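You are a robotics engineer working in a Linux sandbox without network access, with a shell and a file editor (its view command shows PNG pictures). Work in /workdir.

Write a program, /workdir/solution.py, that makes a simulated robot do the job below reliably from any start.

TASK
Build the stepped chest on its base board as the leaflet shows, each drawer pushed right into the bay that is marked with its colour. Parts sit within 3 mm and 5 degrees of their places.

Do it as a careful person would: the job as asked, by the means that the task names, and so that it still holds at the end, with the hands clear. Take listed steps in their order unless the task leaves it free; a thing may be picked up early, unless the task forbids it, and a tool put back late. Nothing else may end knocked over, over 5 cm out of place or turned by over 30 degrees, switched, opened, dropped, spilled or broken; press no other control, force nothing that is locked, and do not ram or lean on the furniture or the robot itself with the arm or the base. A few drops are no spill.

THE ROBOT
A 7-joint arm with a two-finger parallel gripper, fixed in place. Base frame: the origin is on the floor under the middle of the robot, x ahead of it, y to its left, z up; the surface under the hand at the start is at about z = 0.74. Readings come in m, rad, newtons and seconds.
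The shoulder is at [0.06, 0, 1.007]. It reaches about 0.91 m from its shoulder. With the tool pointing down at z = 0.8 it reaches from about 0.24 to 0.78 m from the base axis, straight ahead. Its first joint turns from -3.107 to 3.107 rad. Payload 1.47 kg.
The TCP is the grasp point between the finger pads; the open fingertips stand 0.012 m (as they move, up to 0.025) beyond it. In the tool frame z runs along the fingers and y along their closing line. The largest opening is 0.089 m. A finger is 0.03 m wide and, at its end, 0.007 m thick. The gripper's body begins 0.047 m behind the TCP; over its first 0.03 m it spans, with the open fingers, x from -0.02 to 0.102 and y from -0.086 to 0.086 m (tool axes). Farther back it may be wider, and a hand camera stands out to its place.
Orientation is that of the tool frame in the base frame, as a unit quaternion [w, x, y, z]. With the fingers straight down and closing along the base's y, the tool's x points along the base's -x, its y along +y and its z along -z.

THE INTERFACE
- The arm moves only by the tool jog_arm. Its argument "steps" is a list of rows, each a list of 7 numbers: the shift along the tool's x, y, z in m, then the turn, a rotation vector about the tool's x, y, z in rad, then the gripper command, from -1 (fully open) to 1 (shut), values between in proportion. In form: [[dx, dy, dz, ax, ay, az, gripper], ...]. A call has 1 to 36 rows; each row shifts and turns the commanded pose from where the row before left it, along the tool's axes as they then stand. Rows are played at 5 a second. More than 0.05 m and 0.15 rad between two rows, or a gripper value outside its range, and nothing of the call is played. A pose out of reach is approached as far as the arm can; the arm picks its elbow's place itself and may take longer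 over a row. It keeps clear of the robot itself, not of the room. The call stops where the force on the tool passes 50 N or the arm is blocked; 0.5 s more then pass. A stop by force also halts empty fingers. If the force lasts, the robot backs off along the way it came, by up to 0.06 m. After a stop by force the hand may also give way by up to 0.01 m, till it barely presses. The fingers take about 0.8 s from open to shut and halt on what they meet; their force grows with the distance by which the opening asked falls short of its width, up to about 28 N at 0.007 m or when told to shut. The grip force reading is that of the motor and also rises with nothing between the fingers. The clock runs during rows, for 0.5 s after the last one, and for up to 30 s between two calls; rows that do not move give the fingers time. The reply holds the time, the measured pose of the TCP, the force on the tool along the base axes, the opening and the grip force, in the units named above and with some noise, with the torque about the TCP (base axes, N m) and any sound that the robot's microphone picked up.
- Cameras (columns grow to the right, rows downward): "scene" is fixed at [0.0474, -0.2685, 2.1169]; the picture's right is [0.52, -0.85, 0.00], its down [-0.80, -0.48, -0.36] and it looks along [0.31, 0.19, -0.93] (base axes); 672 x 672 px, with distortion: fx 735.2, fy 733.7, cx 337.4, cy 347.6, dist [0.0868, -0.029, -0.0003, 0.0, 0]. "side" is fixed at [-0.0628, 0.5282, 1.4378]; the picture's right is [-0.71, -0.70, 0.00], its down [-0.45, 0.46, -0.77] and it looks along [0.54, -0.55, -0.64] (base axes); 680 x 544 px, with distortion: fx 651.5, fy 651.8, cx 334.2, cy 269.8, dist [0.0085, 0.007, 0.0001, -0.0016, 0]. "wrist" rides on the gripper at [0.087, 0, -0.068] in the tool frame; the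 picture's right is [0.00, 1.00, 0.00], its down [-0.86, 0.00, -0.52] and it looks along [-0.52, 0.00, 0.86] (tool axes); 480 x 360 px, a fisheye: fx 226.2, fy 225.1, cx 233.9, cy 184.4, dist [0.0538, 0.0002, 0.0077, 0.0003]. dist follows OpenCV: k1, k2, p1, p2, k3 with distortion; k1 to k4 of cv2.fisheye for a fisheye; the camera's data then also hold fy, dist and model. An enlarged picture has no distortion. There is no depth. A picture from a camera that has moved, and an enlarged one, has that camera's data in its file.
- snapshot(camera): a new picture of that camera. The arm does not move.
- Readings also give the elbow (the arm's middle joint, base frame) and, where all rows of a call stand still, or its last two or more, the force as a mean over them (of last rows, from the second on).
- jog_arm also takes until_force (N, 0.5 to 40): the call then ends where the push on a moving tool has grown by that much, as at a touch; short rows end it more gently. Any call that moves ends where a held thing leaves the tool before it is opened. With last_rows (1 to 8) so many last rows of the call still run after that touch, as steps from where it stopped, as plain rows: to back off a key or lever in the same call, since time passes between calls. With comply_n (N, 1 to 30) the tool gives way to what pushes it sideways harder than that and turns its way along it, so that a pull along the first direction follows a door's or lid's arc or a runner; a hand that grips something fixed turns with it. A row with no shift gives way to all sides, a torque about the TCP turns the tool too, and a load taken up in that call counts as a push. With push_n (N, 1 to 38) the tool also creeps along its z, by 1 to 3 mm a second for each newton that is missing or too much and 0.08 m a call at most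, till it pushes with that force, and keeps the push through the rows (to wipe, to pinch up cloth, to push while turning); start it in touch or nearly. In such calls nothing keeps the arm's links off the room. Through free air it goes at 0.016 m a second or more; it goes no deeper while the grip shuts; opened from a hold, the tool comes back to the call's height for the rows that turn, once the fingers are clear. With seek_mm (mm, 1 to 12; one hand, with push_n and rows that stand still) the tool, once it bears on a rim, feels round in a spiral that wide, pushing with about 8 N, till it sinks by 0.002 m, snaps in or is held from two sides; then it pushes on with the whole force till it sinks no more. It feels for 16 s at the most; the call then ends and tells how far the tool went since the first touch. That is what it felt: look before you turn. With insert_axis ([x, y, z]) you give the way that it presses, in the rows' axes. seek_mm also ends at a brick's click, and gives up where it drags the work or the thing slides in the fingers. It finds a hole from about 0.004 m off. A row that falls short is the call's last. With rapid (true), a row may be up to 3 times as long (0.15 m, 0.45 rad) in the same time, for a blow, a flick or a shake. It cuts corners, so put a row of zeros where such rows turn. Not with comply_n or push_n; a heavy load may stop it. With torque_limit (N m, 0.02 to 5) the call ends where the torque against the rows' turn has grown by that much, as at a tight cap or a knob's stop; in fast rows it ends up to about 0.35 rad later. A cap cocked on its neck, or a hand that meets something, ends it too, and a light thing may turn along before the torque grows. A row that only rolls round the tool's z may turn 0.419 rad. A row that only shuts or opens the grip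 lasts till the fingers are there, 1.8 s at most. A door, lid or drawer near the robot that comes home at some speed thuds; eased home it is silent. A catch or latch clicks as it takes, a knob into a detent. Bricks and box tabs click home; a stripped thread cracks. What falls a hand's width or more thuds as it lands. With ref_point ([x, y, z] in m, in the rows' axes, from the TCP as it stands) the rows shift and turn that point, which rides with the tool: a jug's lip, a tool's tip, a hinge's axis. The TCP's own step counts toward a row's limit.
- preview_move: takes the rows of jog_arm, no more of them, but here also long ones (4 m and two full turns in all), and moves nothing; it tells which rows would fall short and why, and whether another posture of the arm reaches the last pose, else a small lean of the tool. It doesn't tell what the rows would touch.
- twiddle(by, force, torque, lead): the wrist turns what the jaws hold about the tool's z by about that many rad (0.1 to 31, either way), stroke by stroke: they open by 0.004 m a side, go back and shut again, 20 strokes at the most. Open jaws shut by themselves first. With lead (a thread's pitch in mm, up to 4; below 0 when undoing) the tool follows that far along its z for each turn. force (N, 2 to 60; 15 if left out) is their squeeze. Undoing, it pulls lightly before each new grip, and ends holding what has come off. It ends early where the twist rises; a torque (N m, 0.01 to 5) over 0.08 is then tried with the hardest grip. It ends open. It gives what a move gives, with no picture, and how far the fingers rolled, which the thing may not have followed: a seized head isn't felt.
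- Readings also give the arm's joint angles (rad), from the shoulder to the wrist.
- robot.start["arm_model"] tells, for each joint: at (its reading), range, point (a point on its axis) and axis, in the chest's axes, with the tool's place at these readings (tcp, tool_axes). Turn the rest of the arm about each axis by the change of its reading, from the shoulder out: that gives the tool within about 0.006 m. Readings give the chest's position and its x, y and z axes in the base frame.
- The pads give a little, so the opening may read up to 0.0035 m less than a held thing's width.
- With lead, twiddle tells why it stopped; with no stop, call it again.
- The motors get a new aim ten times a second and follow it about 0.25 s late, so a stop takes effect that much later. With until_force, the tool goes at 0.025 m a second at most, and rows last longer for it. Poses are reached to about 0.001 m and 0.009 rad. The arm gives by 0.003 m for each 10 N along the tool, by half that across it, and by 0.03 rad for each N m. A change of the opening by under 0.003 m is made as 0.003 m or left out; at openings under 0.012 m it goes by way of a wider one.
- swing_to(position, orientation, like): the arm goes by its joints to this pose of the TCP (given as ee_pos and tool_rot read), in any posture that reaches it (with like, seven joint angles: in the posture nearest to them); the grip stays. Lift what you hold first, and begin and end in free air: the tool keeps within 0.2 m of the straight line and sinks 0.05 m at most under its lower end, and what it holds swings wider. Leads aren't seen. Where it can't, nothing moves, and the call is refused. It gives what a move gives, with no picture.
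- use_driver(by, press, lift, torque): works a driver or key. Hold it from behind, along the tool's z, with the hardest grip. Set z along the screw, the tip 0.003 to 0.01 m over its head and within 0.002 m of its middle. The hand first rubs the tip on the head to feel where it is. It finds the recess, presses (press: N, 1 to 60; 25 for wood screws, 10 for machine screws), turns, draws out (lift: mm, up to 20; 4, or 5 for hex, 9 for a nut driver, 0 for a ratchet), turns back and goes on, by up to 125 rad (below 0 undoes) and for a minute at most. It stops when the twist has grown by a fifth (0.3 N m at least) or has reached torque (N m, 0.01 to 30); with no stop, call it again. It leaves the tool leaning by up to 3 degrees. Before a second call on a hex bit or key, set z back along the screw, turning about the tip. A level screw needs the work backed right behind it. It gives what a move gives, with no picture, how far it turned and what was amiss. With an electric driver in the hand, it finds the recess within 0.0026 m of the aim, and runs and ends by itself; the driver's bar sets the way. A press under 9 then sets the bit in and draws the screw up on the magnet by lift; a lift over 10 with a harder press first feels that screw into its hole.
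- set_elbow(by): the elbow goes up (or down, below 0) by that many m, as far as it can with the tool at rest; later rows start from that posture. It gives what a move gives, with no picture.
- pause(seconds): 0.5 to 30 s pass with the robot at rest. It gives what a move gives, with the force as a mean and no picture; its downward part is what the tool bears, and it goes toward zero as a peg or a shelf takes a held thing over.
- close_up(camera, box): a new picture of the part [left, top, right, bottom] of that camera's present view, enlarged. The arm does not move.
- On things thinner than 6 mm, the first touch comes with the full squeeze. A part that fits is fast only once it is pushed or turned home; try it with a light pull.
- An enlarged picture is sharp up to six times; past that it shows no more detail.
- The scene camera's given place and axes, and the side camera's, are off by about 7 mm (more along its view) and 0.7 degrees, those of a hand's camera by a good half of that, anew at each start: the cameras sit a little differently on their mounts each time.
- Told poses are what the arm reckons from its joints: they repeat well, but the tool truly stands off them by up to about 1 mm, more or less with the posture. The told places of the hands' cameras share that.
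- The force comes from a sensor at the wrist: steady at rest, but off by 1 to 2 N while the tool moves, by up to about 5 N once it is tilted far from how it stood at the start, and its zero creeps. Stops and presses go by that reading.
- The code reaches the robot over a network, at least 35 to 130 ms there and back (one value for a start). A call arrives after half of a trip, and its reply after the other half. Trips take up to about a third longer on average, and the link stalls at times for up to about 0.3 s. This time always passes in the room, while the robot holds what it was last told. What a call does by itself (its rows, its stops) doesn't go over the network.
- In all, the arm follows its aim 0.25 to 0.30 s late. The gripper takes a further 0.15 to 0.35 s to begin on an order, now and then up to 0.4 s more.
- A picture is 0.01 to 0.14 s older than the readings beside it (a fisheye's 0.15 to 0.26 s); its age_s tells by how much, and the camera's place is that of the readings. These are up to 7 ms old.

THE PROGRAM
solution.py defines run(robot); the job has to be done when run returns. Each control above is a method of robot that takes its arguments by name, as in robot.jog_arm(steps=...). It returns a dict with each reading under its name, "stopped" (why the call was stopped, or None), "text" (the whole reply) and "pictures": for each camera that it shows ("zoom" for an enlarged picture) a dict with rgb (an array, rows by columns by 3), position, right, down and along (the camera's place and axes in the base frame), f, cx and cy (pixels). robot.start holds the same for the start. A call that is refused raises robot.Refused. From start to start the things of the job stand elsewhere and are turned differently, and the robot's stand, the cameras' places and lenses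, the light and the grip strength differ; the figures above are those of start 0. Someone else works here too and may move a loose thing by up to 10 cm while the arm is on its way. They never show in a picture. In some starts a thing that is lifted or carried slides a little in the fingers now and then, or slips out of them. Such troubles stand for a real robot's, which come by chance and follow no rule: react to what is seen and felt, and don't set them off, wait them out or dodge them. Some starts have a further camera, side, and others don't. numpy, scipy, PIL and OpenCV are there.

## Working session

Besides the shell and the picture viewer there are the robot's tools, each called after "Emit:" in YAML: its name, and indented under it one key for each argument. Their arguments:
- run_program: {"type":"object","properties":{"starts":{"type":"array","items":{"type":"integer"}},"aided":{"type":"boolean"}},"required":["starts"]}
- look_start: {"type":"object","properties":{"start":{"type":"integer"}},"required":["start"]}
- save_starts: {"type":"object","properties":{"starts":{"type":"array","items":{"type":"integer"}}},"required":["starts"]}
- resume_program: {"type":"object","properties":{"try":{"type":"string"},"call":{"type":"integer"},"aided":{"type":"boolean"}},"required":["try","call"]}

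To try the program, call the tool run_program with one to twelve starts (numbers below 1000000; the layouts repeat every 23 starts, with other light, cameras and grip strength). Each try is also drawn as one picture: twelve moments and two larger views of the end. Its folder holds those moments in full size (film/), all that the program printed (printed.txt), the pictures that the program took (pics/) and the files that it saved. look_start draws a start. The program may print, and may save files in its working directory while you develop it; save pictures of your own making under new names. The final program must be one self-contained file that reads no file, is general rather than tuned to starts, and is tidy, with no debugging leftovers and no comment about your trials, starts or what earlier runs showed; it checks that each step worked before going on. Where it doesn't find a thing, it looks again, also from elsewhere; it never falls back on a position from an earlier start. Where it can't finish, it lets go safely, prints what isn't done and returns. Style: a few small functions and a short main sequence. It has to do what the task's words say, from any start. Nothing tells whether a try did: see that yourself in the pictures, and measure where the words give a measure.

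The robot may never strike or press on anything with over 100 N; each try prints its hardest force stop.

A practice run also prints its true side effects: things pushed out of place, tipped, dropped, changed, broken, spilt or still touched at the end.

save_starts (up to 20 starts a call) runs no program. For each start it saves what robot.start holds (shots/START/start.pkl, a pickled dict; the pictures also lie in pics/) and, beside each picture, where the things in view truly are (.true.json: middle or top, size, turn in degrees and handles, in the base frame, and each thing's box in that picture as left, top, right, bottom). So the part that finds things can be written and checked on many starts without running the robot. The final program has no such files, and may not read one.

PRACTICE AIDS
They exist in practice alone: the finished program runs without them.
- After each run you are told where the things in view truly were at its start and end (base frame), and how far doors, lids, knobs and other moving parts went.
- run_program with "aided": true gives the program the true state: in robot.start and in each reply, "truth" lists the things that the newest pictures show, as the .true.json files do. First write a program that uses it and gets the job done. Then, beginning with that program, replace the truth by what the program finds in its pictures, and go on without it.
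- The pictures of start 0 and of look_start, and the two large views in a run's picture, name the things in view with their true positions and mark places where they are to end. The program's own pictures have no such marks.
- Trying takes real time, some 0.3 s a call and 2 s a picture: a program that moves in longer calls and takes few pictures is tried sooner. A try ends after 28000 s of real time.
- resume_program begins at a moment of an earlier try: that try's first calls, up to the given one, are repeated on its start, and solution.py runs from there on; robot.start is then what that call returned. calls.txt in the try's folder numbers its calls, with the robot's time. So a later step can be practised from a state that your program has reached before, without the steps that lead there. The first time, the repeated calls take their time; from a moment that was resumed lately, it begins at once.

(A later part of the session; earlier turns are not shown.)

```bash
cd /workdir && cat core.py bench.py
```

```text
"""Builds the stepped chest with the hand camera: find, grip, measure in the hand, fit, check."""
from contextlib import suppress
import cv2
import numpy as np
from scipy.optimize import least_squares
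from scipy.spatial.transform import Rotation

MM = 1e-3
FULL_OPENING = 88.8


class Trouble(Exception):
    """A step did not work; it may be tried again."""


class Lost(Exception):
    """The job cannot go on."""


# ---------------------------------------------------------------- poses

def pose(position=(0, 0, 0), rotation=np.eye(3)):
    T = np.eye(4)
    T[:3, :3], T[:3, 3] = rotation, position
    return T


def shift(x=0, y=0, z=0):
    """A translation in millimetres."""
    return pose(np.array([x, y, z]) * MM)


def turn(x=0, y=0, z=0):
    """A rotation by a rotation vector in radians."""
    return pose(rotation=Rotation.from_rotvec([x, y, z]).as_matrix())


def step_pose(step):
    return pose(step[:3]) @ turn(*step[3:6])


def step_between(A, B):
    """Shift and rotation vector that lead from A to B, in A's axes."""
    D = inv(A) @ B
    return np.r_[D[:3, 3], Rotation.from_matrix(D[:3, :3]).as_rotvec()]


def inv(T):
    return pose(-T[:3, :3].T @ T[:3, 3], T[:3, :3].T)


def apply(T, points):
    return np.asarray(points) @ T[:3, :3].T + T[:3, 3]


def unit(vectors):
    return vectors / (np.linalg.norm(vectors, axis=-1, keepdims=True) + 1e-12)


def wrapped(angle):
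    return (angle + np.pi) % (2 * np.pi) - np.pi


def heading(T, axis=0):
    return np.arctan2(T[1, axis], T[0, axis])


def hand(camera_side, lean=0.0):
    """Fingers down, the camera towards that azimuth, the wrist leaning towards the camera."""
    return turn(z=camera_side) @ turn(y=lean) @ turn(x=np.pi)


def tip_length(opening):
    """How far (mm) the fingertips stand beyond the TCP at this opening (mm)."""
    return np.sqrt(55 ** 2 - (opening / 2 - 8.94) ** 2) - 30


def finger_blocks(opening, play=0):
    """The fingers, their links and the gripper's body in the tool frame, from this opening to play mm wider."""
    tip, inner, outer = tip_length(opening), opening / 2 + 0.6, min(opening + play, FULL_OPENING) / 2
    blocks = [(-23, 23, -56, 56, -150, -46)]
    for side in (-1, 1):
        blocks += [(-15, 15, *sorted([side * inner, side * (outer + 8)]), tip - 43, tip),
                   (-9, 9, *sorted([side * inner, side * (outer + 13)]), tip - 43, tip - 7),
                   (-15, 15, *sorted([side * inner, side * (outer + 42)]), -70, tip - 43)]
    return np.array(blocks).reshape(-1, 3, 2) * MM


def hand_blocks(opening, play=0):
    """The whole hand: the fingers, the camera, the box on its other side and the wrist."""
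    rest = [(20, 104, -26, 26, -110, -45), (-58, -20, -36, 36, -124, -83), (-50, 50, -50, 50, -330, -122)]
    return np.concatenate([finger_blocks(opening, play), np.reshape(rest, (-1, 3, 2)) * MM])


def box_corners(bounds):
    return np.array(np.meshgrid(*bounds)).reshape(3, -1).T


def boxes(solids):
    """Middles, axes and half sizes of all blocks in a list of (pose, blocks)."""
    listed = [(apply(T, blocks.mean(2)), np.tile(T[:3, :3].T, (len(blocks), 1, 1)), np.ptp(blocks, axis=2) / 2)
              for T, blocks in solids]
    return [np.concatenate(column) for column in zip(*listed)]


def gap(first, second, enough=20):
    """The least distance (mm, up to enough) between two sets of boxes, by separating axes; below 0 if they overlap."""
    (middle_a, axes_a, half_a), (middle_b, axes_b, half_b) = first, second
    span = (half_a[:, None] @ abs(axes_a)) + (half_b[:, None] @ abs(axes_b))[:, 0]
    i, j = np.nonzero((abs(middle_a[:, None] - middle_b) - span < enough * MM).all(-1))
    a, b = axes_a[i], axes_b[j]
    crossed = np.cross(a[:, :, None], b[:, None]).reshape(-1, 9, 3) + 1e-7
    axes = np.concatenate([a, b, unit(crossed)], 1)
    reach = abs(axes @ a.swapaxes(1, 2)) @ half_a[i, :, None] + abs(axes @ b.swapaxes(1, 2)) @ half_b[j, :, None]
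    apart = (abs(axes @ (middle_a[i] - middle_b[j])[..., None]) - reach).max(1)
    return apart.min(initial=enough * MM) / MM


def sweep(A, B, corners, extra_turns=0):
    """Poses about 20 mm apart along straight lines through the corners, turning from A's attitude to B's on the way."""
    swing = wrapped(heading(B, 1) - heading(A, 1)) + 2 * np.pi * extra_turns
    tilt = step_between(turn(z=swing) @ A, B)[3:]
    along = np.r_[0, np.cumsum(np.linalg.norm(np.diff(corners, axis=0), axis=1) + 1e-6)]
    count = int(max(along[-1] / (20 * MM), abs(swing) / 0.15, np.linalg.norm(tilt) / 0.15)) + 1
    for share in np.arange(count + 1) / count:
        position = [np.interp(share * along[-1], along, values) for values in np.transpose(corners)]
        yield pose(position) @ turn(z=share * swing) @ pose(rotation=A[:3, :3]) @ turn(*share * tilt)


# ---------------------------------------------------------------- the arm

class Arm:
    """Motion in base-frame poses on top of the robot's relative rows."""

    def __init__(self, robot):
        self.robot = robot
        self.model = robot.start["arm_model"]
        self.grip, self.holding = -1.0, 0
        self.dice = np.random.default_rng(0)
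        self.read(robot.start, moved_freely=False)

    def read(self, reply, moved_freely=True):
        self.reply = reply
        w, x, y, z = reply["tool_rot"]
        self.pose = pose(reply["ee_pos"], Rotation.from_quat([x, y, z, w]).as_matrix())
        self.opening = reply["grip_width"] / MM
        if moved_freely:
            lag = step_between(self.pose, self.aim)
            moved_freely = np.linalg.norm(lag[:3]) < 1.5 * MM and np.linalg.norm(lag[3:]) < 0.015
        if not moved_freely:
            self.aim = self.pose
        if self.holding and ("left the tool" in str(reply["stopped"]) or self.opening < self.holding - 3):
            self.holding = 0
            raise Trouble("it slipped out of the fingers")

    def forward(self, joints):
        m, T = self.model, np.eye(4)
        turns = Rotation.from_rotvec(np.array(m["axis"]) * (joints - m["at"])[:, None]).as_matrix()
        for R, point in zip(turns, np.array(m["point"])):
            T = T @ pose(point - R @ point, R)
        return pose(self.reply["chest position"]) @ T @ pose(m["tcp"], np.array(m["tool_axes"]).T)

    def posture(self, T):
        """Joint angles for T that keep clear of the joints' ends, or None if out of reach."""
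        def cost(q):
            miss = step_between(self.forward(q), T)
            ends = np.maximum(0, [abs(q[6]) - 2.4, q[3] - 2.65, 0.7 - q[3], abs(q[1]) - 1.3])
            return np.r_[miss[:3] * 300, miss[3:] * 100, 2 * ends, 0.1 * q[2], 0.1 * q[4]]
        azimuth = np.arctan2(T[1, 3], T[0, 3] - 0.06)
        roll = wrapped(azimuth - heading(T))
        low, high = np.array(self.model["range"]).T
        low[2], high[2] = -1.8, 1.8
        best = None
        for side in {np.sign(roll) or 1, 1, -1} if abs(roll) > 2.3 else (0,):
            wrist = 2.4 * side if side else roll
            seed = [azimuth - 0.7 * side, 0.2, 0.7 * side, 1.8, 0, 1.2, wrist]
            fit = least_squares(cost, seed, bounds=(low, high), max_nfev=40, ftol=1e-3)
            if best is None or fit.cost < best.cost:
                best = fit
        reached = np.linalg.norm(best.fun[:6]) < 0.3 and 0.62 < best.x[3] < 3
        return best.x if reached else None

    def reaches(self, *poses):
        return all(self.posture(T) is not None for T in poses)

    def rows(self, targets, speed):
        """Rows along straight lines through the targets, speed mm to a row at most."""
        rows, at = [], self.aim
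        for target in targets:
            start, step = at, step_between(at, target)
            count = int(max(np.linalg.norm(step[:3]) / MM / speed, np.linalg.norm(step[3:]) / 0.12)) + 1
            for k in range(1, count + 1):
                following = start @ step_pose(step * k / count)
                rows.append([*map(float, step_between(at, following)), self.grip])
                at = following
        return rows

    def move(self, *targets, speed=30, rest=1, **options):
        """Goes through the targets; returns why it stopped early, or None."""
        rows = self.rows(targets, speed) + [[0] * 6 + [self.grip]] * rest
        for first in range(0, len(rows), 36):
            for row in rows[first:first + 36]:
                self.aim = self.aim @ step_pose(row)
            reply = self.robot.jog_arm(steps=rows[first:first + 36], **options)
            self.read(reply, moved_freely=not reply["stopped"])
            if reply["stopped"]:
                return reply["stopped"]
        return None

    def go(self, *targets, **options):
        """A move through free air that has to arrive."""
        stopped = self.move(*targets, **options)
        miss = step_between(self.pose, targets[-1])
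        if stopped or np.linalg.norm(miss[:3]) > 4 * MM or np.linalg.norm(miss[3:]) > 0.04:
            raise Trouble(f"the arm did not arrive ({stopped or 'out of reach'})")

    def overhead(self, T):
        """The pose above T, clear of the bench and well within reach; above a low pose the hand hangs straight."""
        spoke = T[:2, 3] - [0.06, 0]
        spoke *= np.clip(np.linalg.norm(spoke), 0.33, 0.55) / np.linalg.norm(spoke)
        attitude = T if T[2, 3] > 1.02 else hand(heading(T, 1) + np.pi / 2)
        return pose([0.06 + spoke[0], spoke[1], max(T[2, 3], 1.07)], attitude[:3, :3])

    def travel(self, T):
        """Up, across the bench by the joints, and down to T, warily among the things on the bench."""
        like, above = self.posture(T), self.overhead(T)
        if like is None:
            raise Trouble("a place is out of reach")
        if self.pose[2, 3] < 1.06:
            self.move(shift(z=25) @ self.aim, self.overhead(self.pose), rest=0)
        if self.pose[2, 3] < 1.02:
            self.go(self.overhead(self.pose) @ turn(z=-0.3 * self.reply["joint angles"][6]), rest=2)
        if not self.swing(above, like):
            middle = pose([0.5, 0, 1.12]) @ hand(0)
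            plain = self.posture(middle)
            if not (self.swing(middle, plain) and (self.swing(above, like) or self.swing(above, plain))):
                raise Trouble("the arm found no way there")
        if T[2, 3] < 0.92:
            self.go(above @ step_pose(step_between(above, T) * (above[2, 3] - 0.92) / (above[2, 3] - T[2, 3])), rest=0)
            self.go(T, rest=2, until_force=12)
        else:
            self.go(T, rest=2)

    def swing(self, T, like):
        x, y, z, w = Rotation.from_matrix(T[:3, :3]).as_quat()
        try:
            reply = self.robot.swing_to(position=T[:3, 3].tolist(), orientation=[w, x, y, z], like=like.tolist())
        except self.robot.Refused:
            return False
        self.read(reply, moved_freely=False)
        return True

    def can_follow(self, path):
        """Whether the arm gets through these poses from its present posture."""
        path = [self.aim, *path[:-1:len(path) // 30 + 1], path[-1]]
        rows = [[*map(float, step_between(A, B)), self.grip] for A, B in zip(path, path[1:])]
        try:
            text = self.robot.preview_move(steps=rows)["text"]
        except self.robot.Refused as refusal:
            text = f"fall short {refusal}"
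        return "fall short" not in text

    def settle(self, T, point, axis):
        """Brings a point of the tool to its place under T, finely so across the axis, unless it touches on the way.
        The arm moves in small steps, so a slight turn about the point gives it other places to reach."""
        if self.move(T, speed=5, rest=2, until_force=4):
            return
        for attempt in range(14):
            miss, twist = apply(T, point) - apply(self.pose, point), step_between(self.pose, T)[3:]
            miss, slack = miss - axis * (miss @ axis), 1 + attempt / 10
            if np.linalg.norm(twist) < 0.008 * slack:
                if np.linalg.norm(miss) < 0.35 * MM * slack:
                    return
                twist = (twist + self.dice.uniform(-0.004, 0.004, 3)) * (attempt % 3 == 2)
            self.go(pose(miss) @ self.aim @ pose(point) @ turn(*twist) @ pose(-point), rest=2)

    def glide(self, offset, **options):
        """A straight move by this base-frame offset (mm)."""
        return self.move(shift(*offset) @ self.aim, **options)

    def press(self, offset, speed, force):
        """A glide that ends where it meets this force (N); returns whether it did."""
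        before = np.array(self.reply["force"])
        stopped = self.glide(offset, speed=speed, rest=2, until_force=force)
        return bool(stopped) or (before - self.reply["force"]) @ unit(offset) > force

    def set_opening(self, opening, wait=True):
        self.grip, self.holding = float(np.clip(1 - 2 * opening / FULL_OPENING, -1, 1)), 0
        if wait:
            self.move(rest=4)


# ---------------------------------------------------------------- the hand camera

def camera_pose(picture):
    return pose(picture["position"], np.array([picture["right"], picture["down"], picture["along"]]).T)


class View:
    """An enlarged picture with the tool's pose at that moment."""

    def __init__(self, picture, eye):
        self.rgb, self.eye, self.opening = picture["rgb"], eye, eye.arm.opening
        self.f, self.centre = picture["f"], np.array([picture["cx"], picture["cy"]])
        self.told = camera_pose(picture)
        self.smooth = cv2.GaussianBlur(np.sqrt(self.rgb.astype(np.float32)), (0, 0), 0.7)

    @property
    def camera(self):
        return self.told @ self.eye.error

    @property
    def tool(self):
        return self.told @ inv(self.eye.mount)

    def pixels(self, points, camera=None):
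        local = apply(inv(self.camera if camera is None else camera), points)
        return local[..., :2] / np.maximum(local[..., 2:], 1e-3) * self.f + self.centre

    def fingers(self):
        return self.tool, finger_blocks(self.opening) + np.array([-1.4, 1.4]) * MM

    def clear(self):
        """1 where the fingers do not fill the picture."""
        mask = np.ones(self.rgb.shape[:2], np.float32)
        for block in self.fingers()[1]:
            corners = self.pixels(apply(self.tool, box_corners(block)))
            cv2.fillConvexPoly(mask, cv2.convexHull(np.clip(corners, -5000, 5000).astype(np.int32)), 0)
        return mask

    def inside(self, pixels, margin=4):
        return ((pixels > margin) & (pixels < np.array(self.rgb.shape[1::-1]) - 1 - margin)).all(-1)


def sample(image, pixels):
    flat = pixels.reshape(len(pixels), -1, 2).astype(np.float32)
    values = cv2.remap(image, flat, None, cv2.INTER_LINEAR, borderMode=cv2.BORDER_REPLICATE)
    return values.reshape(pixels.shape[:-1] + image.shape[2:])


class Eye:
    """The hand camera: its told place on the tool as a mean of all readings, and that place's error once it is measured."""

    def __init__(self, arm):
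        self.arm, self.lens = arm, arm.robot.start["pictures"]["wrist"]
        self.mount, self.readings = inv(arm.pose) @ camera_pose(self.lens), 1
< truncated lines 347-380 >
...100)]]) * MM
DRAWER_NAMES = ("left bay drawer", "middle bay drawer", "right bay drawer")
RAILS = ((TOP_RAILS, {"wide top board": WIDE_TOP, "narrow top board": NARROW_TOP}), (SHELF_RAILS, {"shelf board": SHELF}))
RACKS = ((UPRIGHT_RACK, (-75, -25, 25, 75), UPRIGHTS),
         (PANEL_RACK, (-105, -35, 35, 105), {**PANELS, "crest strip": CREST}))


def rests_on(holder, thing):
    """Whether the thing's middle is over that rack or those rails."""
    return (abs(apply(inv(holder.pose) @ thing.pose, thing.shape.middle)[:2]) < holder.shape.size[:2] * MM).all()


class Bench:
    """What is known of the bench: the fixtures, the chest so far, the loose parts and the part in the hand."""

    def __init__(self, arm, plan):
        self.arm, self.eye = arm, Eye(arm)
        self.wanted, self.fixtures, self.built, self.stock = list(plan), [], [], []
        self.homes, self.spots, self.marks, self.failed = [], [], [], []
        self.chest = self.floor = self.last_seen = self.load = None

    def solids(self, but=None):
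        return [(thing.pose, thing.shape.blocks) for thing in self.fixtures + self.built + self.stock if thing is not but]

    def in_the_way(self, shape, T):
        """Whether the shape at T lies on the base board, or before the bay into which the next part slides."""
        part = self.wanted[0]
        room = [(self.chest, CHEST_ROOM)] + [(self.chest @ shift(*part.place), DRAWER_ROOM)] * (part.shape is DRAWER)
        return gap(boxes([(T, shape.blocks)]), boxes(room)) < 0

    def lacks(self, name):
        return [part.name for part in self.wanted].count(name) > [thing.name for thing in self.stock].count(name)

    def lacking(self):
        return {part.name: part.shape for part in self.wanted if self.lacks(part.name)}

    def forget(self, thing):
        self.stock = [other for other in self.stock if other is not thing]

    def vacant(self, shape, T):
        """Whether the middle of the shape lies outside the base board and the loose parts that are known."""
        for _, other, P in [Thing("base board", BASE, self.chest)] + self.stock:
            offset = apply(inv(P) @ T, shape.middle) - other.middle
            if (abs(offset) < np.ptp(other.corners, axis=0) / 2 + 10 * MM)[:2].all():
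                return False
        return True

    def candidates(self, views, shape, count):
        found = search(views, shape, self.floor, self.chest[:2, 3], np.array([0.37, 0.62]), count, 2 * MM)
        return ((score, T) for score, T in found if self.vacant(shape, T))

    def drawer_name(self, views, T):
        """The name of the bay whose mark has the colour of this drawer's front, or None."""
        faces = np.array([[(-18, 3, 37), (18, 3, 37)], [(-18, 3, 0), (18, 3, 0)], [(-18, 0, 30), (18, 0, 30)],
                          [(-23.2, 3, 5), (-23.2, 3, 32)], [(23.2, 3, 5), (23.2, 3, 32)]])
        uppermost = faces[(faces.mean(1) @ T[2, :3]).argmax()]
        differences = np.linalg.norm(self.marks - colour_along(views, T, *uppermost), axis=1)
        return DRAWER_NAMES[differences.argmin()] if differences.min() < 4 else None

    def stock_drawers(self, views):
        fits = [refine(views, DRAWER, T @ flip, FLAT, (4, 3, 2, 1.2, 1.2)) for _, T in self.candidates(views, DRAWER, 20)
                for flip in (np.eye(4), shift(y=83.5) @ turn(z=np.pi))]
        for T, support in sorted(fits, key=lambda fit: -fit[1]):
            name = self.drawer_name(views, T)
            if support > 0.45 and self.lacks(name) and self.vacant(DRAWER, T):
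                self.stock.append(Thing(name, DRAWER, T))
                self.spots.append(apply(T, [0, 32 * MM, 0]))

    def stock_rails(self, views, rails, shapes):
        """Finds the boards of these kinds, in doubt with a closer look, and from them the rails that they lie on."""
        def fitted(pictures, T):
            return best_of(refine(pictures, shape, P, FLAT, (4, 3, 2, 1.2, 1.2)) for P in shape.turned(T, (Z,)))
        for name, shape in shapes.items():
            for score, T in self.candidates(views, shape, 12):
                if score > 0.55 and self.lacks(name):
                    T, support = fitted(views, T)
                    print(name[:6], f"{score:.2f} {support:.2f}", end=" ")  # DEBUG
                    if support < 0.75:
                        T, support = fitted(self.close_views(shape, T), T)
                        print(f"close {support:.2f}", end=" ")  # DEBUG
                    if support > 0.7:
                        self.stock.append(Thing(name, shape, T))
        if not any(map(self.lacks, shapes)):
            first, *others = [thing.pose for thing in self.stock if thing.name in shapes]
            along = [0] + [(inv(first) @ T)[0, 3] / MM for T in others]
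            self.fixtures.append(Thing("holder", rails, first @ shift((min(along) + max(along)) / 2, 0, -20.3)))

    def stock_rack(self, views, rack, slots, shapes):
        """Finds a rack, looks at it from two sides and tells which part stands in which slot."""
        space = box_corners([(slots[0] - 30, slots[-1] + 30), (-45, 45), (10, 140)]) * MM
        for _, T in self.candidates(views, rack, 3):
            T, close = refine(views, rack, T, FLAT, (4, 3, 2, 1.2, 1.2))[0], []
            for side in (-0.5, 0.5):
                target, facing = apply(T, [0, 0, 0.06]), heading(T) + np.pi / 2
                stands = [self.eye.viewpoint(target, distance, hand(facing + share * side, lean), 0.2)
                          for share, distance, lean in ((1, 0.3, -0.7), (1, 0.34, -0.9), (0.5, 0.38, -1), (-0.3, 0.38, -1))]
                self.arm.travel(next(filter(self.arm.reaches, stands), stands[0]))
                close.append(self.eye.look(apply(T, space), 0))
            T, _ = refine(close, rack, T, FLAT, (6, 4, 3, 2, 1.2, 1))
            fits = [[refine(close, shape, T @ shift(x, 0, shape.rest), (1.5, 1.5, 0.5, 10, 10, 10), (3, 2, 1.2, 1, 1),
                            [(T, rack.blocks)]) for x in slots] for shape in shapes.values()]
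            _, choice = linear_sum_assignment([[-support for _, support in row] for row in fits])
            found = [row[slot] for row, slot in zip(fits, choice)]
            print("  rack", *[f"{support:.2f}" for _, support in found], end="")  # DEBUG
            if np.mean([support for _, support in found]) > 0.55:
                self.fixtures.append(Thing("holder", rack, T))
                self.stock += [Thing(name, shape, P) for (name, shape), (P, _) in zip(shapes.items(), found)]
                return

    def chart(self, views):
        """Notes the fixtures, the colours of the bays' marks and the bare places on the mat."""
        behind = apply(self.chest, [0.17, 0.25, 0])
        leaflet = search(views, LEAFLET, self.floor, behind, np.array([0.16, 0.4]), grain=4 * MM)[0][1]
        self.fixtures = [Thing("table", TABLE, self.chest @ shift(z=-BASE_HEIGHT)), Thing("base board", BASE, self.chest),
                         Thing("underlay", UNDERLAY, self.chest), Thing("leaflet", LEAFLET, leaflet @ turn(x=-0.45))]
        self.marks = np.array([colour_along(views, self.chest, (left + 3, -56, 0), (right - 3, -56, 0))
                               for left, right, _, _ in MARKS])
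        self.spots = free_spots(views, self.chest)

    def take_stock(self):
        """Measures the base board and surveys the bench; again from other places while parts are lacking."""
        self.chest = calibrate(self.arm, self.eye)
        self.floor, self.last_seen = self.chest[2, 3] - BASE_HEIGHT * MM, self.chest[:3, 3]
        for offset in (0, 0.07, -0.07):
            views = survey(self.arm, self.eye, self.chest, offset)
            import devrun; devrun.EXTRA.append(({}, None, [*map(devrun.bare, views)], []))  # DEBUG
            if not self.fixtures:
                self.chart(views)
            self.stock_drawers(views)
            for rails, shapes in RAILS:
                if any(map(self.lacks, shapes)):
                    self.stock_rails(views, rails, shapes)
            for rack, slots, shapes in RACKS:
                if all(map(self.lacks, shapes)):
                    with suppress(Trouble):
                        self.stock_rack(views, rack, slots, shapes)
            print("  lacks", list(self.lacking()), "spots", len(self.spots))  # DEBUG
            if not self.lacking():
                break
        self.homes = [thing for thing in self.stock if thing.shape is not DRAWER]

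    def close_views(self, shape, T):
        """Pictures of the shape at T from all sides."""
        corners = apply(T, shape.corners)
        return look_around(self.arm, self.eye, corners.mean(0), np.ptp(corners, axis=0) / MM / 2 + 10)

    def laid_flat(self, views, shape, T, support):
        """The pose squarely on the mat, if T is close to that and the pictures agree; else T. Each with its support."""
        axis = abs(T[2, :3]).argmax()
        tilt = Rotation.align_vectors([0, 0, np.sign(T[2, axis])], T[:3, axis])[0].as_matrix()
        flat = pose(apply(T, shape.middle), tilt @ T[:3, :3]) @ pose(-shape.middle)
        flat[2, 3] += self.floor - apply(flat, shape.corners)[:, 2].min()
        if abs(apply(flat, shape.corners) - apply(T, shape.corners)).max() > 4.5 * MM:
            return T, support
        upright = np.arange(3) == axis
        spread = np.r_[np.where(upright, 0.1, 3), np.where(upright, 50, 0.5)]
        flat, flat_support = refine(views, shape, flat, spread, (2, 1.2, 0.8, 0.8), self.solids(), shape.middle)
        print(f"flat {flat_support:.2f}", end=" ")  # DEBUG
        return (flat, max(support, flat_support)) if flat_support > support - 0.2 else (T, support)

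    def examine(self, name, shape, T, least=LIKELY):
        """Looks from all sides at what seems to be such a part at T, and adds it to the stock if it is one."""
        views = self.close_views(shape, T)
        thin = np.eye(3)[np.ptp(shape.corners, axis=0).argmin()]
        guesses = [(1, P) for P in shape.turned(T, (X, Y, Z)) + [T @ shift(*thin * 2.5), T @ shift(*thin * -2.5)]]
        DEBUG.clear()  # DEBUG
        T, support = best_fit(views, shape, guesses, self.solids(), (3, 2, 1.2, 0.8, 0.8))
        print("exam", *[f"{entry[1]:.2f}" for entry in DEBUG], *[] if T is None else [apply(inv(self.chest) @ T, shape.middle).round(3) * 1e3, T[2, :3].round(2).tolist()], end=" ")  # DEBUG
        if support > 0.5:
            T, support = self.laid_flat(views, shape, T, support)
        if support > least and shape is DRAWER:
            seen = self.drawer_name(views, T)
            name, support = seen or name, support - 0.2 * (seen is None)
        if support > least and self.lacks(name):
            self.stock.insert(0, Thing(name, shape, T))

    def follow(self, holder):
        """Looks for a rack or rails that have been moved, and moves what is known to be on them along."""
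        _, shape, old = holder
        riders = [thing for thing in self.stock if rests_on(holder, thing)]
        outlines = [apply(inv(old) @ thing.pose, thing.shape.corners)[:, :2] / MM for thing in riders]
        plan = shape.plan + [(*np.c_[corners.min(0), corners.max(0)].flat, 1) for corners in outlines]
        laden = Shape([], [(-170, 170, -60, 60, 0, 1)], plan, shape.plan_z)
        views, best = look_around(self.arm, self.eye, old[:3, 3], (240, 240, 25)), (0.6, None)
        for _, T in search(views, laden, self.floor, old[:2, 3], 0.3, 4):
            move = max(shape.alike(T), key=lambda P: np.trace(inv(old) @ P)) @ inv(old)
            blockers = [(move @ thing.pose, thing.shape.blocks) for thing in riders]
            T, support = refine(views, shape, move @ old, FLAT, (6, 4, 3, 2, 1.2, 1), blockers)
            print(f"follow {support:.2f}", (T - old)[:2, 3] * 1e3, end=" ")  # DEBUG
            if support > best[0] and np.linalg.norm((T - old)[:2, 3]) < 0.14:
                best = support, T @ inv(old)
        if best[1] is not None:
            for things in (self.stock, self.homes, self.fixtures):
                things[:] = [thing._replace(pose=best[1] @ thing.pose) if thing is holder or things is not self.fixtures
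                             and rests_on(holder, thing) else thing for thing in things]

    def is_gone(self, views, thing):
        return refine(views, thing.shape, thing.pose, (1, 1, 0.5, 5, 5, 8), (2, 1.5, 1.2), self.solids(thing))[1] < 0.55

    def hunt(self, point, least):
        """Looks round a point: notes what has gone from there and looks for all the parts that are lacking."""
        views = look_around(self.arm, self.eye, np.array([*point[:2], self.floor + 0.02]), (140, 140, 25))
        if len(views) < 3:
            return
        column = boxes([(pose(point), np.array([[[-0.1, 0.1], [-0.1, 0.1], [-1, 1]]]))])

        def near(things):
            return [thing for thing in things if gap(boxes([(thing.pose, thing.shape.blocks)]), column) < 0]
        for holder in near(self.fixtures):
            if holder.name == "holder" and self.is_gone(views, holder):
                self.follow(holder)
        for thing in near(self.stock):
            if self.is_gone(views, thing):
                print("gone", thing.name, end=" ")  # DEBUG
                self.forget(thing)
                self.examine(*thing, FAMILIAR)
        expected = np.concatenate([apply(T, shape.edges) for _, shape, T in self.fixtures + self.built + self.stock])
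        lines = lines_in_space(views, self.floor, self.solids(), expected)
        import devrun; devrun.EXTRA.append((self.lacking(), point, [*map(devrun.bare, views)], self.fixtures + self.built + self.stock))  # DEBUG
        for name, shape in self.lacking().items():
            guesses = [(length ** 0.3, T) for length, T in pose_guesses(lines, shape, 20)]
            T, support = best_fit(views, shape, guesses, self.solids(), (4, 2.5, 1.5, 1.2))
            print(f"hunt{len(devrun.EXTRA) - 1} {support:.2f}", end=" ")  # DEBUG
            if support > LIKELY:
                self.examine(name, shape, T, least)
        for name, shape, T in near(self.homes):
            if self.lacks(name) and gap(boxes([(T, shape.core)]), boxes(self.solids())) > 0:
                self.examine(name, shape, T, min(least, FAMILIAR))

    def find(self, name):
        """The loose parts of that name. Any part that is lacking is first looked for where the hand last was,
        then all over the bench, and then once more with less doubt."""
        grid = [apply(self.chest, [x, y, 0]) for x in (-0.4, -0.2, 0, 0.2, 0.4) for y in (-0.13, 0.05, 0.23)]
        points = [self.last_seen] + sorted(grid, key=lambda point: np.linalg.norm(point - self.last_seen))
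        for least, point in product((SURE, LIKELY), points):
            if self.lacking():
                self.hunt(point, least)
        if self.lacking():
            raise Lost(f"the {' and the '.join(self.lacking())} could not be found")
        return [thing for thing in self.stock if thing.name == name]
```

```bash
cd /workdir && cat handling.py
```

```text
from bench import *


# ---------------------------------------------------------------- gripping

Grasp = namedtuple("Grasp", "pose width")
PLAY = 12
GAINS = []  # DEBUG
NUDGES = ((0, 0), (0, 0), (0, 1), (0, -1), (1.4, 0), (-1.4, 0),
          (1.4, 1.2), (-1.4, -1.2), (1.4, -1.2), (-1.4, 1.2), (2.8, 0), (-2.8, 0))
LEVEL_FORCES = (1.6, 2.2)  # N; little more would tip the carcass
CLEARLY, FAINTLY = 1.7, 0.9  # the gain in evidence that a slide needs to be believed
SLIDES = ((0.94, ([0], (-3, 1, 5), np.linspace(-0.2, 0.2, 5))),
          (0.87, (range(-12, 13, 6), (-4, 2, 8), np.linspace(-0.15, 0.15, 4))),
          (0.7, ((-6, 0, 6), (0, 6), np.linspace(-0.55, 0.55, 12))))


def pinch(at, depth, width, camera_side, lean=0.0):
    """A grasp from above whose fingers cross the point at (mm) and end depth beyond it."""
    return Grasp(shift(*at) @ hand(camera_side, lean) @ shift(z=depth - tip_length(width)), width)


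def corner_pinch(at, width, camera_side, lean):
    """A grasp that has the fingertips' corners away from the camera at that point (mm)."""
    return Grasp(shift(*at) @ hand(camera_side, lean) @ shift(15, 0, -tip_length(width)), width)


def rising(T):
    """The steepest way up in the plane of the pads, with the tool at T."""
    return unit([0, 0, 1] - T[2, 1] * T[:3, 1])


def can_grasp(bench, T, grasp, but=None):
    """Whether the hand has room and reach to come down to this grasp on a part at T."""
    P, blocks, obstacles = T @ grasp.pose, hand_blocks(grasp.width, PLAY), boxes(bench.solids(but))
    if P[2, 2] > -0.35 or abs(P[2, 1]) > 0.8 or gap(boxes([(P, blocks)]), obstacles) < 0:
        return False
    if any((abs(step_between(P, Q)) < np.repeat([8 * MM, 0.1], 3)).all() for Q in bench.failed):
        return False
    above = shift(*rising(P) * 50) @ P
    high = bench.arm.overhead(above)
    path = [shift(*rising(P) * 25) @ P, *sweep(above, high, [above[:3, 3], high[:3, 3]])]
    return gap(boxes([(Q, blocks) for Q in path]), obstacles) > 0 and bench.arm.reaches(P, above)


def deepest(tip, blocks, obstacles):
    """How far (mm) the hand can go on along its fingers from the pose tip."""
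    depth = 0
    for step in (1.5, 11, 5.5, 2.8, 1.4, 0.7, 0.35):
        if gap(boxes([(tip @ shift(z=depth + step), blocks)]), obstacles) > 0.3:
            depth += step
        elif not depth:
            break
    return depth


def grasps_on(shape, T, solids):
    """Grasps across the shape's handles that the hand has room for with the part at T, the firmest first."""
    obstacles, weight, found = boxes(solids + [(T, shape.blocks)]), np.ptp(shape.blocks[0], axis=1).prod() / MM ** 3, []
    for block, axis in shape.handles:
        bounds, size = shape.blocks[block], np.ptp(shape.blocks[block], axis=1) / MM
        width, blocks = size[axis], hand_blocks(size[axis], PLAY)
        if width > FULL_OPENING - 6 or abs(T[2, axis]) > 0.75:
            continue
        face = box_corners([np.linspace(*bounds[k], 50) if k != axis else bounds[k].mean() for k in range(3)])
        down = unit(T[2, axis] * np.eye(3)[axis] - T[2, :3])
        for closing, lean in product((np.eye(3)[axis], -np.eye(3)[axis]), np.arange(-1.2, 1.21, 0.2)):
            frame = pose(bounds.mean(1), np.c_[np.cross(closing, down), closing, down]) @ turn(y=lean)
            points, middle = apply(inv(frame), face)[:, ::2] / MM, apply(inv(frame), shape.middle)[::2] / MM
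            for across in np.linspace(points[:, 0].min() - 10, points[:, 0].max() + 10, 15):
                under = points[abs(points[:, 0] - across) < 14.5]
                tip = frame @ shift(across, 0, under[:, 1].min() - tip_length(width))
                most = deepest(T @ tip, blocks, obstacles)
                for depth in {most, min(most, 10)}:
                    patch = under[under[:, 1] < under[:, 1].min() + depth]
                    if len(patch) / len(face) * size.prod() / width > 8:
                        spread = np.linalg.norm(patch - patch.mean(0), axis=1).mean()
                        firmness = spread / (1 + weight * np.linalg.norm(patch.mean(0) - middle) / 4e6)
                        found.append((min(firmness, 5) * (1 - 0.15 * abs(lean)), Grasp(tip @ shift(z=depth), width)))
    return [grasp for _, grasp in sorted(found, key=lambda entry: -entry[0])]


def grip(bench, thing, T, grasp, lift):
    """Looks closely at the thing, which lies at T, grips it and lifts it; fingertips that end near the mat feel for it."""
    arm = bench.arm
    up, upright = rising(T @ grasp.pose), abs(T[2, :3]) > 0.7
    bench.failed.append(T @ grasp.pose)
    arm.set_opening(grasp.width + PLAY, wait=False)
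    arm.travel(shift(*up * 50) @ T @ grasp.pose)
    view = bench.eye.look(apply(T, thing.shape.corners), 10)
    spread = np.r_[np.where(upright, 0.5, 3), np.where(upright, 20, 1)]
    guesses = [shift(*(T @ grasp.pose)[:3, 1] * aside) @ T for aside in (0, 2.5, -2.5)]
    T, support = best_of(refine([view], thing.shape, P, spread, blockers=bench.solids(thing)) for P in guesses)
    print(f"{thing.name[:9]} {support:.2f}", end=" ")  # DEBUG
    if support < 0.42:
        raise Trouble("it is not where it was")
    bench.forget(thing)
    arm.go(shift(*up * 30) @ T @ grasp.pose, rest=0)
    arm.move(T @ grasp.pose, speed=10, until_force=8)
    if np.linalg.norm((arm.pose - T @ grasp.pose)[:3, 3]) > 3 * MM:
        raise Trouble("the fingers met something")
    if gap(boxes([(arm.pose, finger_blocks(grasp.width))]), boxes(bench.solids()[:1])) < 2:
        arm.set_opening(grasp.width + 5)
        arm.press((0, 0, -3), 1, 2)
    arm.set_opening(grasp.width - 8)
    if abs(arm.opening - grasp.width) > 0.8: print(f"w{arm.opening - grasp.width:.1f}", end=" ")  # DEBUG
    if abs(arm.opening - grasp.width) > 2.5:
        raise Trouble("the fingers did not close on it")
    bench.failed.pop()
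    arm.holding = arm.opening
    along_pads = step_between(arm.pose, T @ grasp.pose) * (1, 0, 1, 0, 1, 0)
    bench.load = thing._replace(pose=step_pose(along_pads) @ inv(grasp.pose))
    arm.go(shift(*up * lift) @ arm.aim, speed=10, rest=0, until_force=15)


def let_go(arm, away):
    arm.set_opening(arm.opening + 8)
    arm.glide(away, speed=10, rest=2)


# ---------------------------------------------------------------- carrying and putting in

def routes(bench, T):
    """Tool paths that take the held part clear of everything to the tool pose T, low and short ones first.
    With each, whether it turns the hand the long way round, which unwinds the wrist."""
    arm, (_, shape, held) = bench.arm, bench.load
    obstacles, blocks, middle = boxes(bench.solids()), hand_blocks(arm.opening), pose(apply(held, shape.middle))
    A, B = arm.aim @ middle, T @ middle
    start, end, options, blocked = A[:3, 3], B[:3, 3], [], set()
    sway = np.arctan2(end[1], end[0]) - np.arctan2(start[1], start[0])
    unwinding = 1 if arm.reply["joint angles"][6] + sway > wrapped(heading(B, 1) - heading(A, 1)) else -1
    vias = [(start + end) / 2] + [apply(bench.chest, np.array([x, y, 0]) * MM)
                                  for x in range(-300, 301, 50) for y in range(-130, 171, 50)]
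    for via, rise, hop, long_way in product(vias, np.arange(0, 0.22, 0.02), (0, 0.03, 0.07), (False, True)):
        low = start[2] + rise
        high = max(low, end[2]) + hop
        risk = sum(np.linalg.norm((via - point)[:2]) * (1 + 8 * (height - bench.floor))
                   for point, height in ((start, low), (end, high)))
        corners = [(*start[:2], low), (*via[:2], low), (*via[:2], high), (*end[:2], high)]
        options.append((risk + 4 * (high - start[2]) + 0.4 * long_way, corners, long_way))
    for _, corners, long_way in sorted(options, key=lambda option: option[0]):
        path = []
        for P in sweep(A, B, corners, unwinding * long_way):
            path.append(P @ inv(middle))
            cell = tuple(np.rint(P[:3] * [4, 4, 4, 70]).flat)
            if cell in blocked or gap(boxes([(path[-1], blocks), (path[-1] @ held, shape.blocks)]), obstacles) < 11:
                blocked.add(cell)
                break
        else:
            yield long_way, path + [T]


def carry(bench, T):
    tries = {False: 0, True: 0}
    import time; t = time.process_time()  # DEBUG
    for long_way, path in routes(bench, T):
        tries[long_way] += 1
        if tries[long_way] <= 4 and bench.arm.can_follow(path):
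            print(f"c{len(path)}h{(path[0] - bench.arm.aim)[2, 3] * 1e3:.0f}" + "long" * long_way + f"t{time.process_time() - t:.0f}" * (time.process_time() - t > 2), end=" ")  # DEBUG
            return bench.arm.go(*path, rest=2)
        if min(tries.values()) >= 4:
            break
    print("carry high", end=" ")  # DEBUG
    bench.arm.travel(T)


def measure_held(bench, gain):
    """Looks how the part lies in the hand and returns its pose in the tool frame. It may have sunk or turned between
    the pads; a slide to the side is rarer, and has to show more clearly."""
    _, shape, held = bench.load
    view = bench.eye.look(apply(bench.arm.pose @ held, shape.corners), 14)
    pivot = np.clip(apply(inv(held), [0, 0, 15 * MM]), shape.corners.min(0), shape.corners.max(0))
    known, across, down = view.tool @ held, view.tool[:3, 1], -rising(view.tool)
    pads = pose(apply(known, pivot), np.c_[np.cross(across, down), across, down])
    _, closing, sinking = abs(inv(pads) @ known)[:3, :3] > 0.7

    def fitted(T, play, reaches=(1.5, 1, 0.7, 0.5, 0.5)):
        spread = np.r_[np.select([closing, sinking], [0.5, play], min(play, 1)), np.where(closing, 10 * play, 4 + 4 * play)]
        T, support = refine([view], shape, T, spread, reaches, bench.solids(), pivot)
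        sideways = apply(inv(pads) @ T, pivot)[X] / MM
        return T, evidence(view, shape, T, bench.solids()) - min(0.07 * sideways ** 2, 2.5), support
    T, merit, support = fitted(known, 0.6)
    print(f"held {support:.2f}", end=" ")  # DEBUG
    for enough, slides in SLIDES:
        if support < enough:
            starts = [pads @ shift(x, 0, z) @ turn(y=tilt) @ inv(pads) @ known for x, z, tilt in product(*slides)]
            rough = sorted((fitted(P, 4, (4, 3, 2, 1.2)) for P in starts), key=lambda fit: -fit[1])
            slid = best_of(fitted(fit[0], 2) for fit in rough[:4])
            GAINS.append((merit, slid[1]))  # DEBUG
            if slid[1] > merit + gain:
                T, merit, support = slid
                print(f"SLID {support:.2f} g{GAINS[-1][1] - GAINS[-1][0]:.1f}", step_between(known, T) * 1e3, end=" ")  # DEBUG
    return inv(view.tool) @ T


def measure_guides(bench, guides, point):
    """How far the things that guide the held part stand off their places, at that base-frame point."""
    view = bench.eye.look(point + box_corners([(-42, 42)] * 2 + [(-12, 12)]) * MM, 0)
    offsets, weights = [np.zeros(3)], [0.1]
    for guide in guides:
        blockers = [(view.tool @ bench.load.pose, bench.load.shape.blocks)] + bench.solids(guide)
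        T, support = refine([view], guide.shape, guide.pose, (0.7, 0.7, 0.5, 3, 3, 6), (2, 1.2, 0.7, 0.5, 0.5), blockers)
        offsets.append(apply(T @ inv(guide.pose), point) - point)
        weights.append(support)
    return pose(np.average(offsets, axis=0, weights=weights))


def line_up(bench, stand, mouth, lead, way):
    """Brings the held part from the stand to the mouth, and looks there whether it has slid meanwhile; if it seems so,
    it is measured anew at the stand, against a plainer background. Returns its pose in the hand."""
    arm = bench.arm
    for last in (False, False, True):
        held = bench.load.pose
        arm.go(shift(*way * 8) @ mouth @ inv(held), rest=0)
        arm.settle(mouth @ inv(held), apply(held, lead), way)
        if last or np.linalg.norm(apply(measure_held(bench, CLEARLY), lead) - apply(held, lead)) < 0.8 * MM:
            return held
        print("again", end=" ")  # DEBUG
        arm.go(shift(*way * 8) @ arm.aim, stand @ inv(held), speed=15, rest=2)
        bench.load = bench.load._replace(pose=measure_held(bench, FAINTLY))


def insert(bench, place, guides, axis, lead, entry, stop, aside=(0, 0, 0)):
    """Moves the held part in against the axis until it is stop (mm) short of its place.
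    Its point lead meets the guides entry (mm) short of the place; it is first measured that far aside from there."""
    arm, axis = bench.arm, np.array(axis)
    way, lead, tail = place[:3, :3] @ axis, np.array(lead) * MM, (lead + axis * (entry - stop)) * MM
    mouth, stand = apply(place @ shift(*axis * entry), lead), place @ shift(*axis * (entry + 14) + aside)
    gentle, firm = (5, 10) if abs(way[2]) > 0.5 else LEVEL_FORCES
    carry(bench, stand @ inv(bench.load.pose))
    for attempt, nudge in enumerate(NUDGES):
        held, closing = measure_held(bench, FAINTLY if attempt == 1 else CLEARLY), arm.pose[:3, 1]
        bench.load = bench.load._replace(pose=held)
        goal = shift(*np.dot(nudge, [np.cross(way, closing), closing])) @ measure_guides(bench, guides, mouth) @ place
        room = gap(boxes([(goal @ shift(*axis * stop) @ inv(held), hand_blocks(arm.opening))]), boxes(bench.solids()))
        if room < -1: print(f"room {room:.1f}", end=" ")  # DEBUG
        if guides and room < -4:
            raise Trouble("it lies wrongly in the hand")
        held = line_up(bench, stand, goal @ shift(*axis * (entry + 2)), lead, way)

        def to_go(point, short):
            return (apply(goal, point) - apply(arm.pose @ held, point)) / MM + way * short
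        if not arm.press(way * (to_go(lead, max(entry - 5, stop)) @ way), 1.5, gentle):
            for _ in range(3):
                if not arm.press(to_go(tail, stop), 4, firm):
                    break
        left = -to_go(lead, stop) @ way
        if left > 2 or arm.reply["stopped"]: print(f"left {left:.1f}", *[np.round(arm.reply["force"])] * bool(arm.reply["stopped"]), end=" ")  # DEBUG
        if left < np.clip(entry / 2 + 1, 4.8, 10) or not guides:
            return
        arm.glide(way * (to_go(lead, entry + 8) @ way), speed=5)
        arm.go(stand @ inv(held), speed=15, rest=2)
    raise Trouble("it did not go in")


# ---------------------------------------------------------------- putting a part right

def is_free(bench, thing, T, margin):
    return gap(boxes([(T, thing.shape.blocks)]), boxes(bench.solids(thing)[1:])) > margin


def on_the_mat(bench, thing, attitudes):
    """Poses with these attitudes on free places of the mat, the nearest places first."""
    near = sorted(bench.spots, key=lambda spot: np.linalg.norm(spot - bench.arm.pose[:3, 3])
                  + 3 * max(0, 0.45 - np.linalg.norm(spot[:2])))
    for spot, R in product(near, attitudes):
        lowest = apply(R, thing.shape.corners)[:, 2].min()
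        T = pose(spot - [*apply(R, thing.shape.middle)[:2], lowest], R[:3, :3])
        if is_free(bench, thing, T, 15) and not bench.in_the_way(thing.shape, T):
            yield T


def stands(bench, thing):
    """Free places where such a part can wait the right way up: a slot of its rack, its rails, or for a drawer the mat.
    The upright that comes next may also stand in empty mortises."""
    name, shape, _ = thing
    if shape is DRAWER:
        return on_the_mat(bench, thing, [turn(z=heading(bench.chest))])
    homes = [home.pose for home in bench.homes
             if (home.shape is shape or {home.name, name} <= set(UPRIGHTS)) and is_free(bench, thing, home.pose, -1)]
    if name not in UPRIGHTS:
        return (T for home in homes for T in shape.turned(home, (Z,) if shape is CREST else (X, Y, Z)))
    mortises = [bench.chest @ shift(*part.place) for part in bench.wanted if part.name in UPRIGHTS]
    return (home @ turn(z=yaw) for home in mortises * (name == bench.wanted[0].name) + homes for yaw in (0, np.pi))


def across_the_rack(bench, thing, R):
    """Poses in which a flat part lies across the panels' rack, so that the fingers can reach below it."""
    for _, rack, P in bench.fixtures:
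        for x, yaw in product((-105, -70, -35, 0, 35, 70, 105), (-np.pi / 2, np.pi / 2)) if rack is PANEL_RACK else ():
            T = P @ shift(x, 0, rack.plan_z + thing.shape.size[Y]) @ turn(z=yaw) @ R @ pose(-thing.shape.middle)
            if is_free(bench, thing, shift(z=10) @ T, 8):
                yield T


def layovers(bench, thing, ends):
    """Lists of poses from which one more grasp brings the thing to one of the ends."""
    shape = thing.shape
    for axis in (X, Y) if shape is DRAWER else [np.ptp(shape.blocks[0], axis=1).argmin()]:
        for down in [np.eye(3)[axis]] + [-np.eye(3)[axis]] * (shape is not DRAWER or axis == X):
            R = pose(rotation=Rotation.align_vectors([0, 0, -1], down)[0].as_matrix())
            sites = [(0, on_the_mat(bench, thing, [turn(z=yaw) @ R for yaw in np.arange(0, 6.2, np.pi / 6)]))]
            sites += [(25, across_the_rack(bench, thing, R))] * (shape is CREST or shape in PANELS.values())
            for height, places in sites:
                lying = pose([0, 0, bench.floor + height * MM - apply(R, shape.corners)[:, 2].min()]) @ R
                onward = list(islice((grasp for grasp in grasps_on(shape, lying, bench.solids()[:1])
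                                      if any(can_grasp(bench, T, grasp, thing) for T in ends)), 4))
                if onward:
                    handy = (T for T in places if any(can_grasp(bench, T, grasp, thing) for grasp in onward))
                    yield list(islice(handy, 12))


def set_down(bench, T):
    """Puts the held part down at T, in a rack's slot, on the rails or on the mat, and looks how it lies."""
    name, shape, _ = bench.load
    up, corners, sunk, guides, aside = T[2, :3], apply(T, shape.corners), 0, [], np.zeros(3)
    lowest = shape.middle / MM - up * np.ptp(corners[:, 2]) / MM / 2
    for rack in (holder for holder in bench.fixtures if abs(up[Z]) > 0.9 and rests_on(holder, Thing(name, shape, T))):
        if rack.shape is BASE:
            sunk, guides = 12, [rack]
        if rack.shape in (UPRIGHT_RACK, PANEL_RACK):
            sunk, (x, y) = rack.shape.plan_z - (corners[:, 2].min() - bench.floor) / MM, shape.blocks[0, :2, 1] / MM + 0.5
            guides = [Thing("slot", Shape(ring(-x, x, -y, y, lowest[2] + sunk * up[2]), [(0,) * 6]), T)]
            aside[Y] = -30 * np.sign(T[:2, Y] @ T[:2, 3]) * (rack.shape is PANEL_RACK)
    insert(bench, T, guides, up, lowest, sunk, -1.5, aside)
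    let_go(bench.arm, rising(bench.arm.pose) * 50)
    bench.last_seen = corners.mean(0)
    bench.examine(name, shape, T)


def plan_drag(bench, thing):
    """A pose for the shut fingertips on top of the thing, and the level move (mm) that gives it the most room."""
    _, shape, T = thing
    blocks, options = hand_blocks(0), []
    obstacles, itself = boxes(bench.solids(thing)[1:]), boxes([(T, shape.blocks)])
    for yaw, length in product(np.arange(0, 6.2, np.pi / 8), (30, 60, 90, 120)):
        move = turn(z=yaw)[:3, 0] * length
        gaps = [gap(boxes([(shift(*move * share) @ T, shape.blocks)]), obstacles, 40) for share in np.linspace(0, 1, 7)]
        middle = apply(shift(*move) @ T, shape.middle)
        astray = min(np.linalg.norm((middle - spot)[:2]) for spot in bench.spots) / MM
        if min(gaps) > min(gaps[0], 0) - 1.5:
            options.append((gaps[-1] - astray / 3 - length / 10, move))
    for _, move in sorted(options, key=lambda option: -option[0]):
        for ahead, side in product((0.2, 0.35, 0), np.arange(0, 6.2, np.pi / 6)):
            spot = apply(T, shape.middle) + unit(move) * ahead * np.ptp(apply(T, shape.corners) @ unit(move))
            tip = pose([*spot[:2], apply(T, shape.corners)[:, 2].max() + 2 * MM]) @ hand(side) @ shift(z=-tip_length(0))
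            tip = tip @ shift(z=deepest(tip, blocks, itself))
            path = [(shift(*move * share) @ tip, blocks) for share in np.linspace(0, 1, 7)]
            if can_grasp(bench, np.eye(4), Grasp(tip, 0), thing) and gap(boxes(path), obstacles) > 1:
                return tip, move
    raise Lost("it lies where the hand cannot get at it")


def drag(bench, thing):
    """Draws a part into the open under the fingertips."""
    arm, (tip, move) = bench.arm, plan_drag(bench, thing)
    print("\n  drag", move.round(), end=" ")  # DEBUG
    bench.forget(thing)
    bench.failed.append(tip)
    arm.set_opening(0, wait=False)
    arm.travel(shift(z=25) @ tip)
    arm.move(shift(z=-8) @ tip, speed=3, until_force=3)
    arm.move(shift(*move) @ arm.aim, speed=6, push_n=4)
    bench.last_seen = arm.pose[:3, 3]
    arm.glide((0, 0, 30), speed=10)
    arm.set_opening(FULL_OPENING, wait=False)


def plan_restage(bench, thing, grasps):
    """A grasp and a place that bring the thing to a stand, or one step nearer to that.
    If grasps are given, it is a stand where one of them can take it."""
    ends = list(islice((T for T in stands(bench, thing) if not grasps
                        or any(can_grasp(bench, P, grasp, thing) for grasp in grasps for P in thing.shape.alike(T))), 10))
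    handles = grasps_on(thing.shape, thing.pose, bench.solids(thing))
    for places in chain([ends], layovers(bench, thing, ends)):
        for handle in handles:
            fitting = (T for T in places if can_grasp(bench, T, handle, thing))
            for T in islice(fitting, 1):
                if can_grasp(bench, thing.pose, handle, thing):
                    return handle, T
    return None, None


def restage(bench, thing, grasps=()):
    handle, T = plan_restage(bench, thing, grasps)
    if not handle:
        drag(bench, thing)
        raise Trouble("it had to be drawn into the open")
    print(f"\n  restage w{handle.width:.0f} lean {np.arccos(-(thing.pose @ handle.pose)[2, 2] * .9999):.2f} {np.arccos(-(T @ handle.pose)[2, 2] * .9999):.2f} to", apply(inv(bench.chest) @ T, thing.shape.middle).round(3) * 1e3, T[2, :3].round(), f"@{bench.arm.robot.n}", end=" ")  # DEBUG
    grip(bench, thing, thing.pose, handle, 30)
    set_down(bench, T)


def take(bench, part, place, grasps, lift):
    """Grips such a part with the first of the grasps that the hand has room for, after putting it right if need be.
    Parts that lie in the way of the work are dealt with first."""
    for _ in range(6):
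        things = bench.find(part.name)
        things = [thing for thing in bench.stock if bench.in_the_way(thing.shape, thing.pose)][:1] or things
        if things[0].name != part.name:
            restage(bench, things[0])
            continue
        for thing in things:
            for T, grasp in product(sorted(part.shape.alike(thing.pose), key=lambda T: -np.trace(inv(T) @ place)), grasps):
                if T[2, 2] > 0.9 and can_grasp(bench, T, grasp, thing):
                    return grip(bench, thing, T, grasp, lift)
        restage(bench, things[0], grasps)
    raise Trouble("the hand cannot get at it")


def unload(bench, neatly):
    """Puts the held part back where such parts wait, or else on the mat: as it is held now, or with the hand straight."""
    arm, held = bench.arm, bench.load.pose
    attitudes = [[turn(z=yaw) @ pose(rotation=(T @ held)[:3, :3]) for yaw in (0, 1.5, -1.5)]
                 for T in (arm.pose, hand(heading(arm.pose, 1) + np.pi / 2))]
    bare = (shift(z=rise) @ T for rise, some in product((0, 6, 15), attitudes) for T in on_the_mat(bench, bench.load, some))
    for T in chain(stands(bench, bench.load) if neatly else [], bare):
        if can_grasp(bench, T, Grasp(inv(held), arm.opening)):
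            return set_down(bench, T)
    raise Lost("there is no place to put it down")
```

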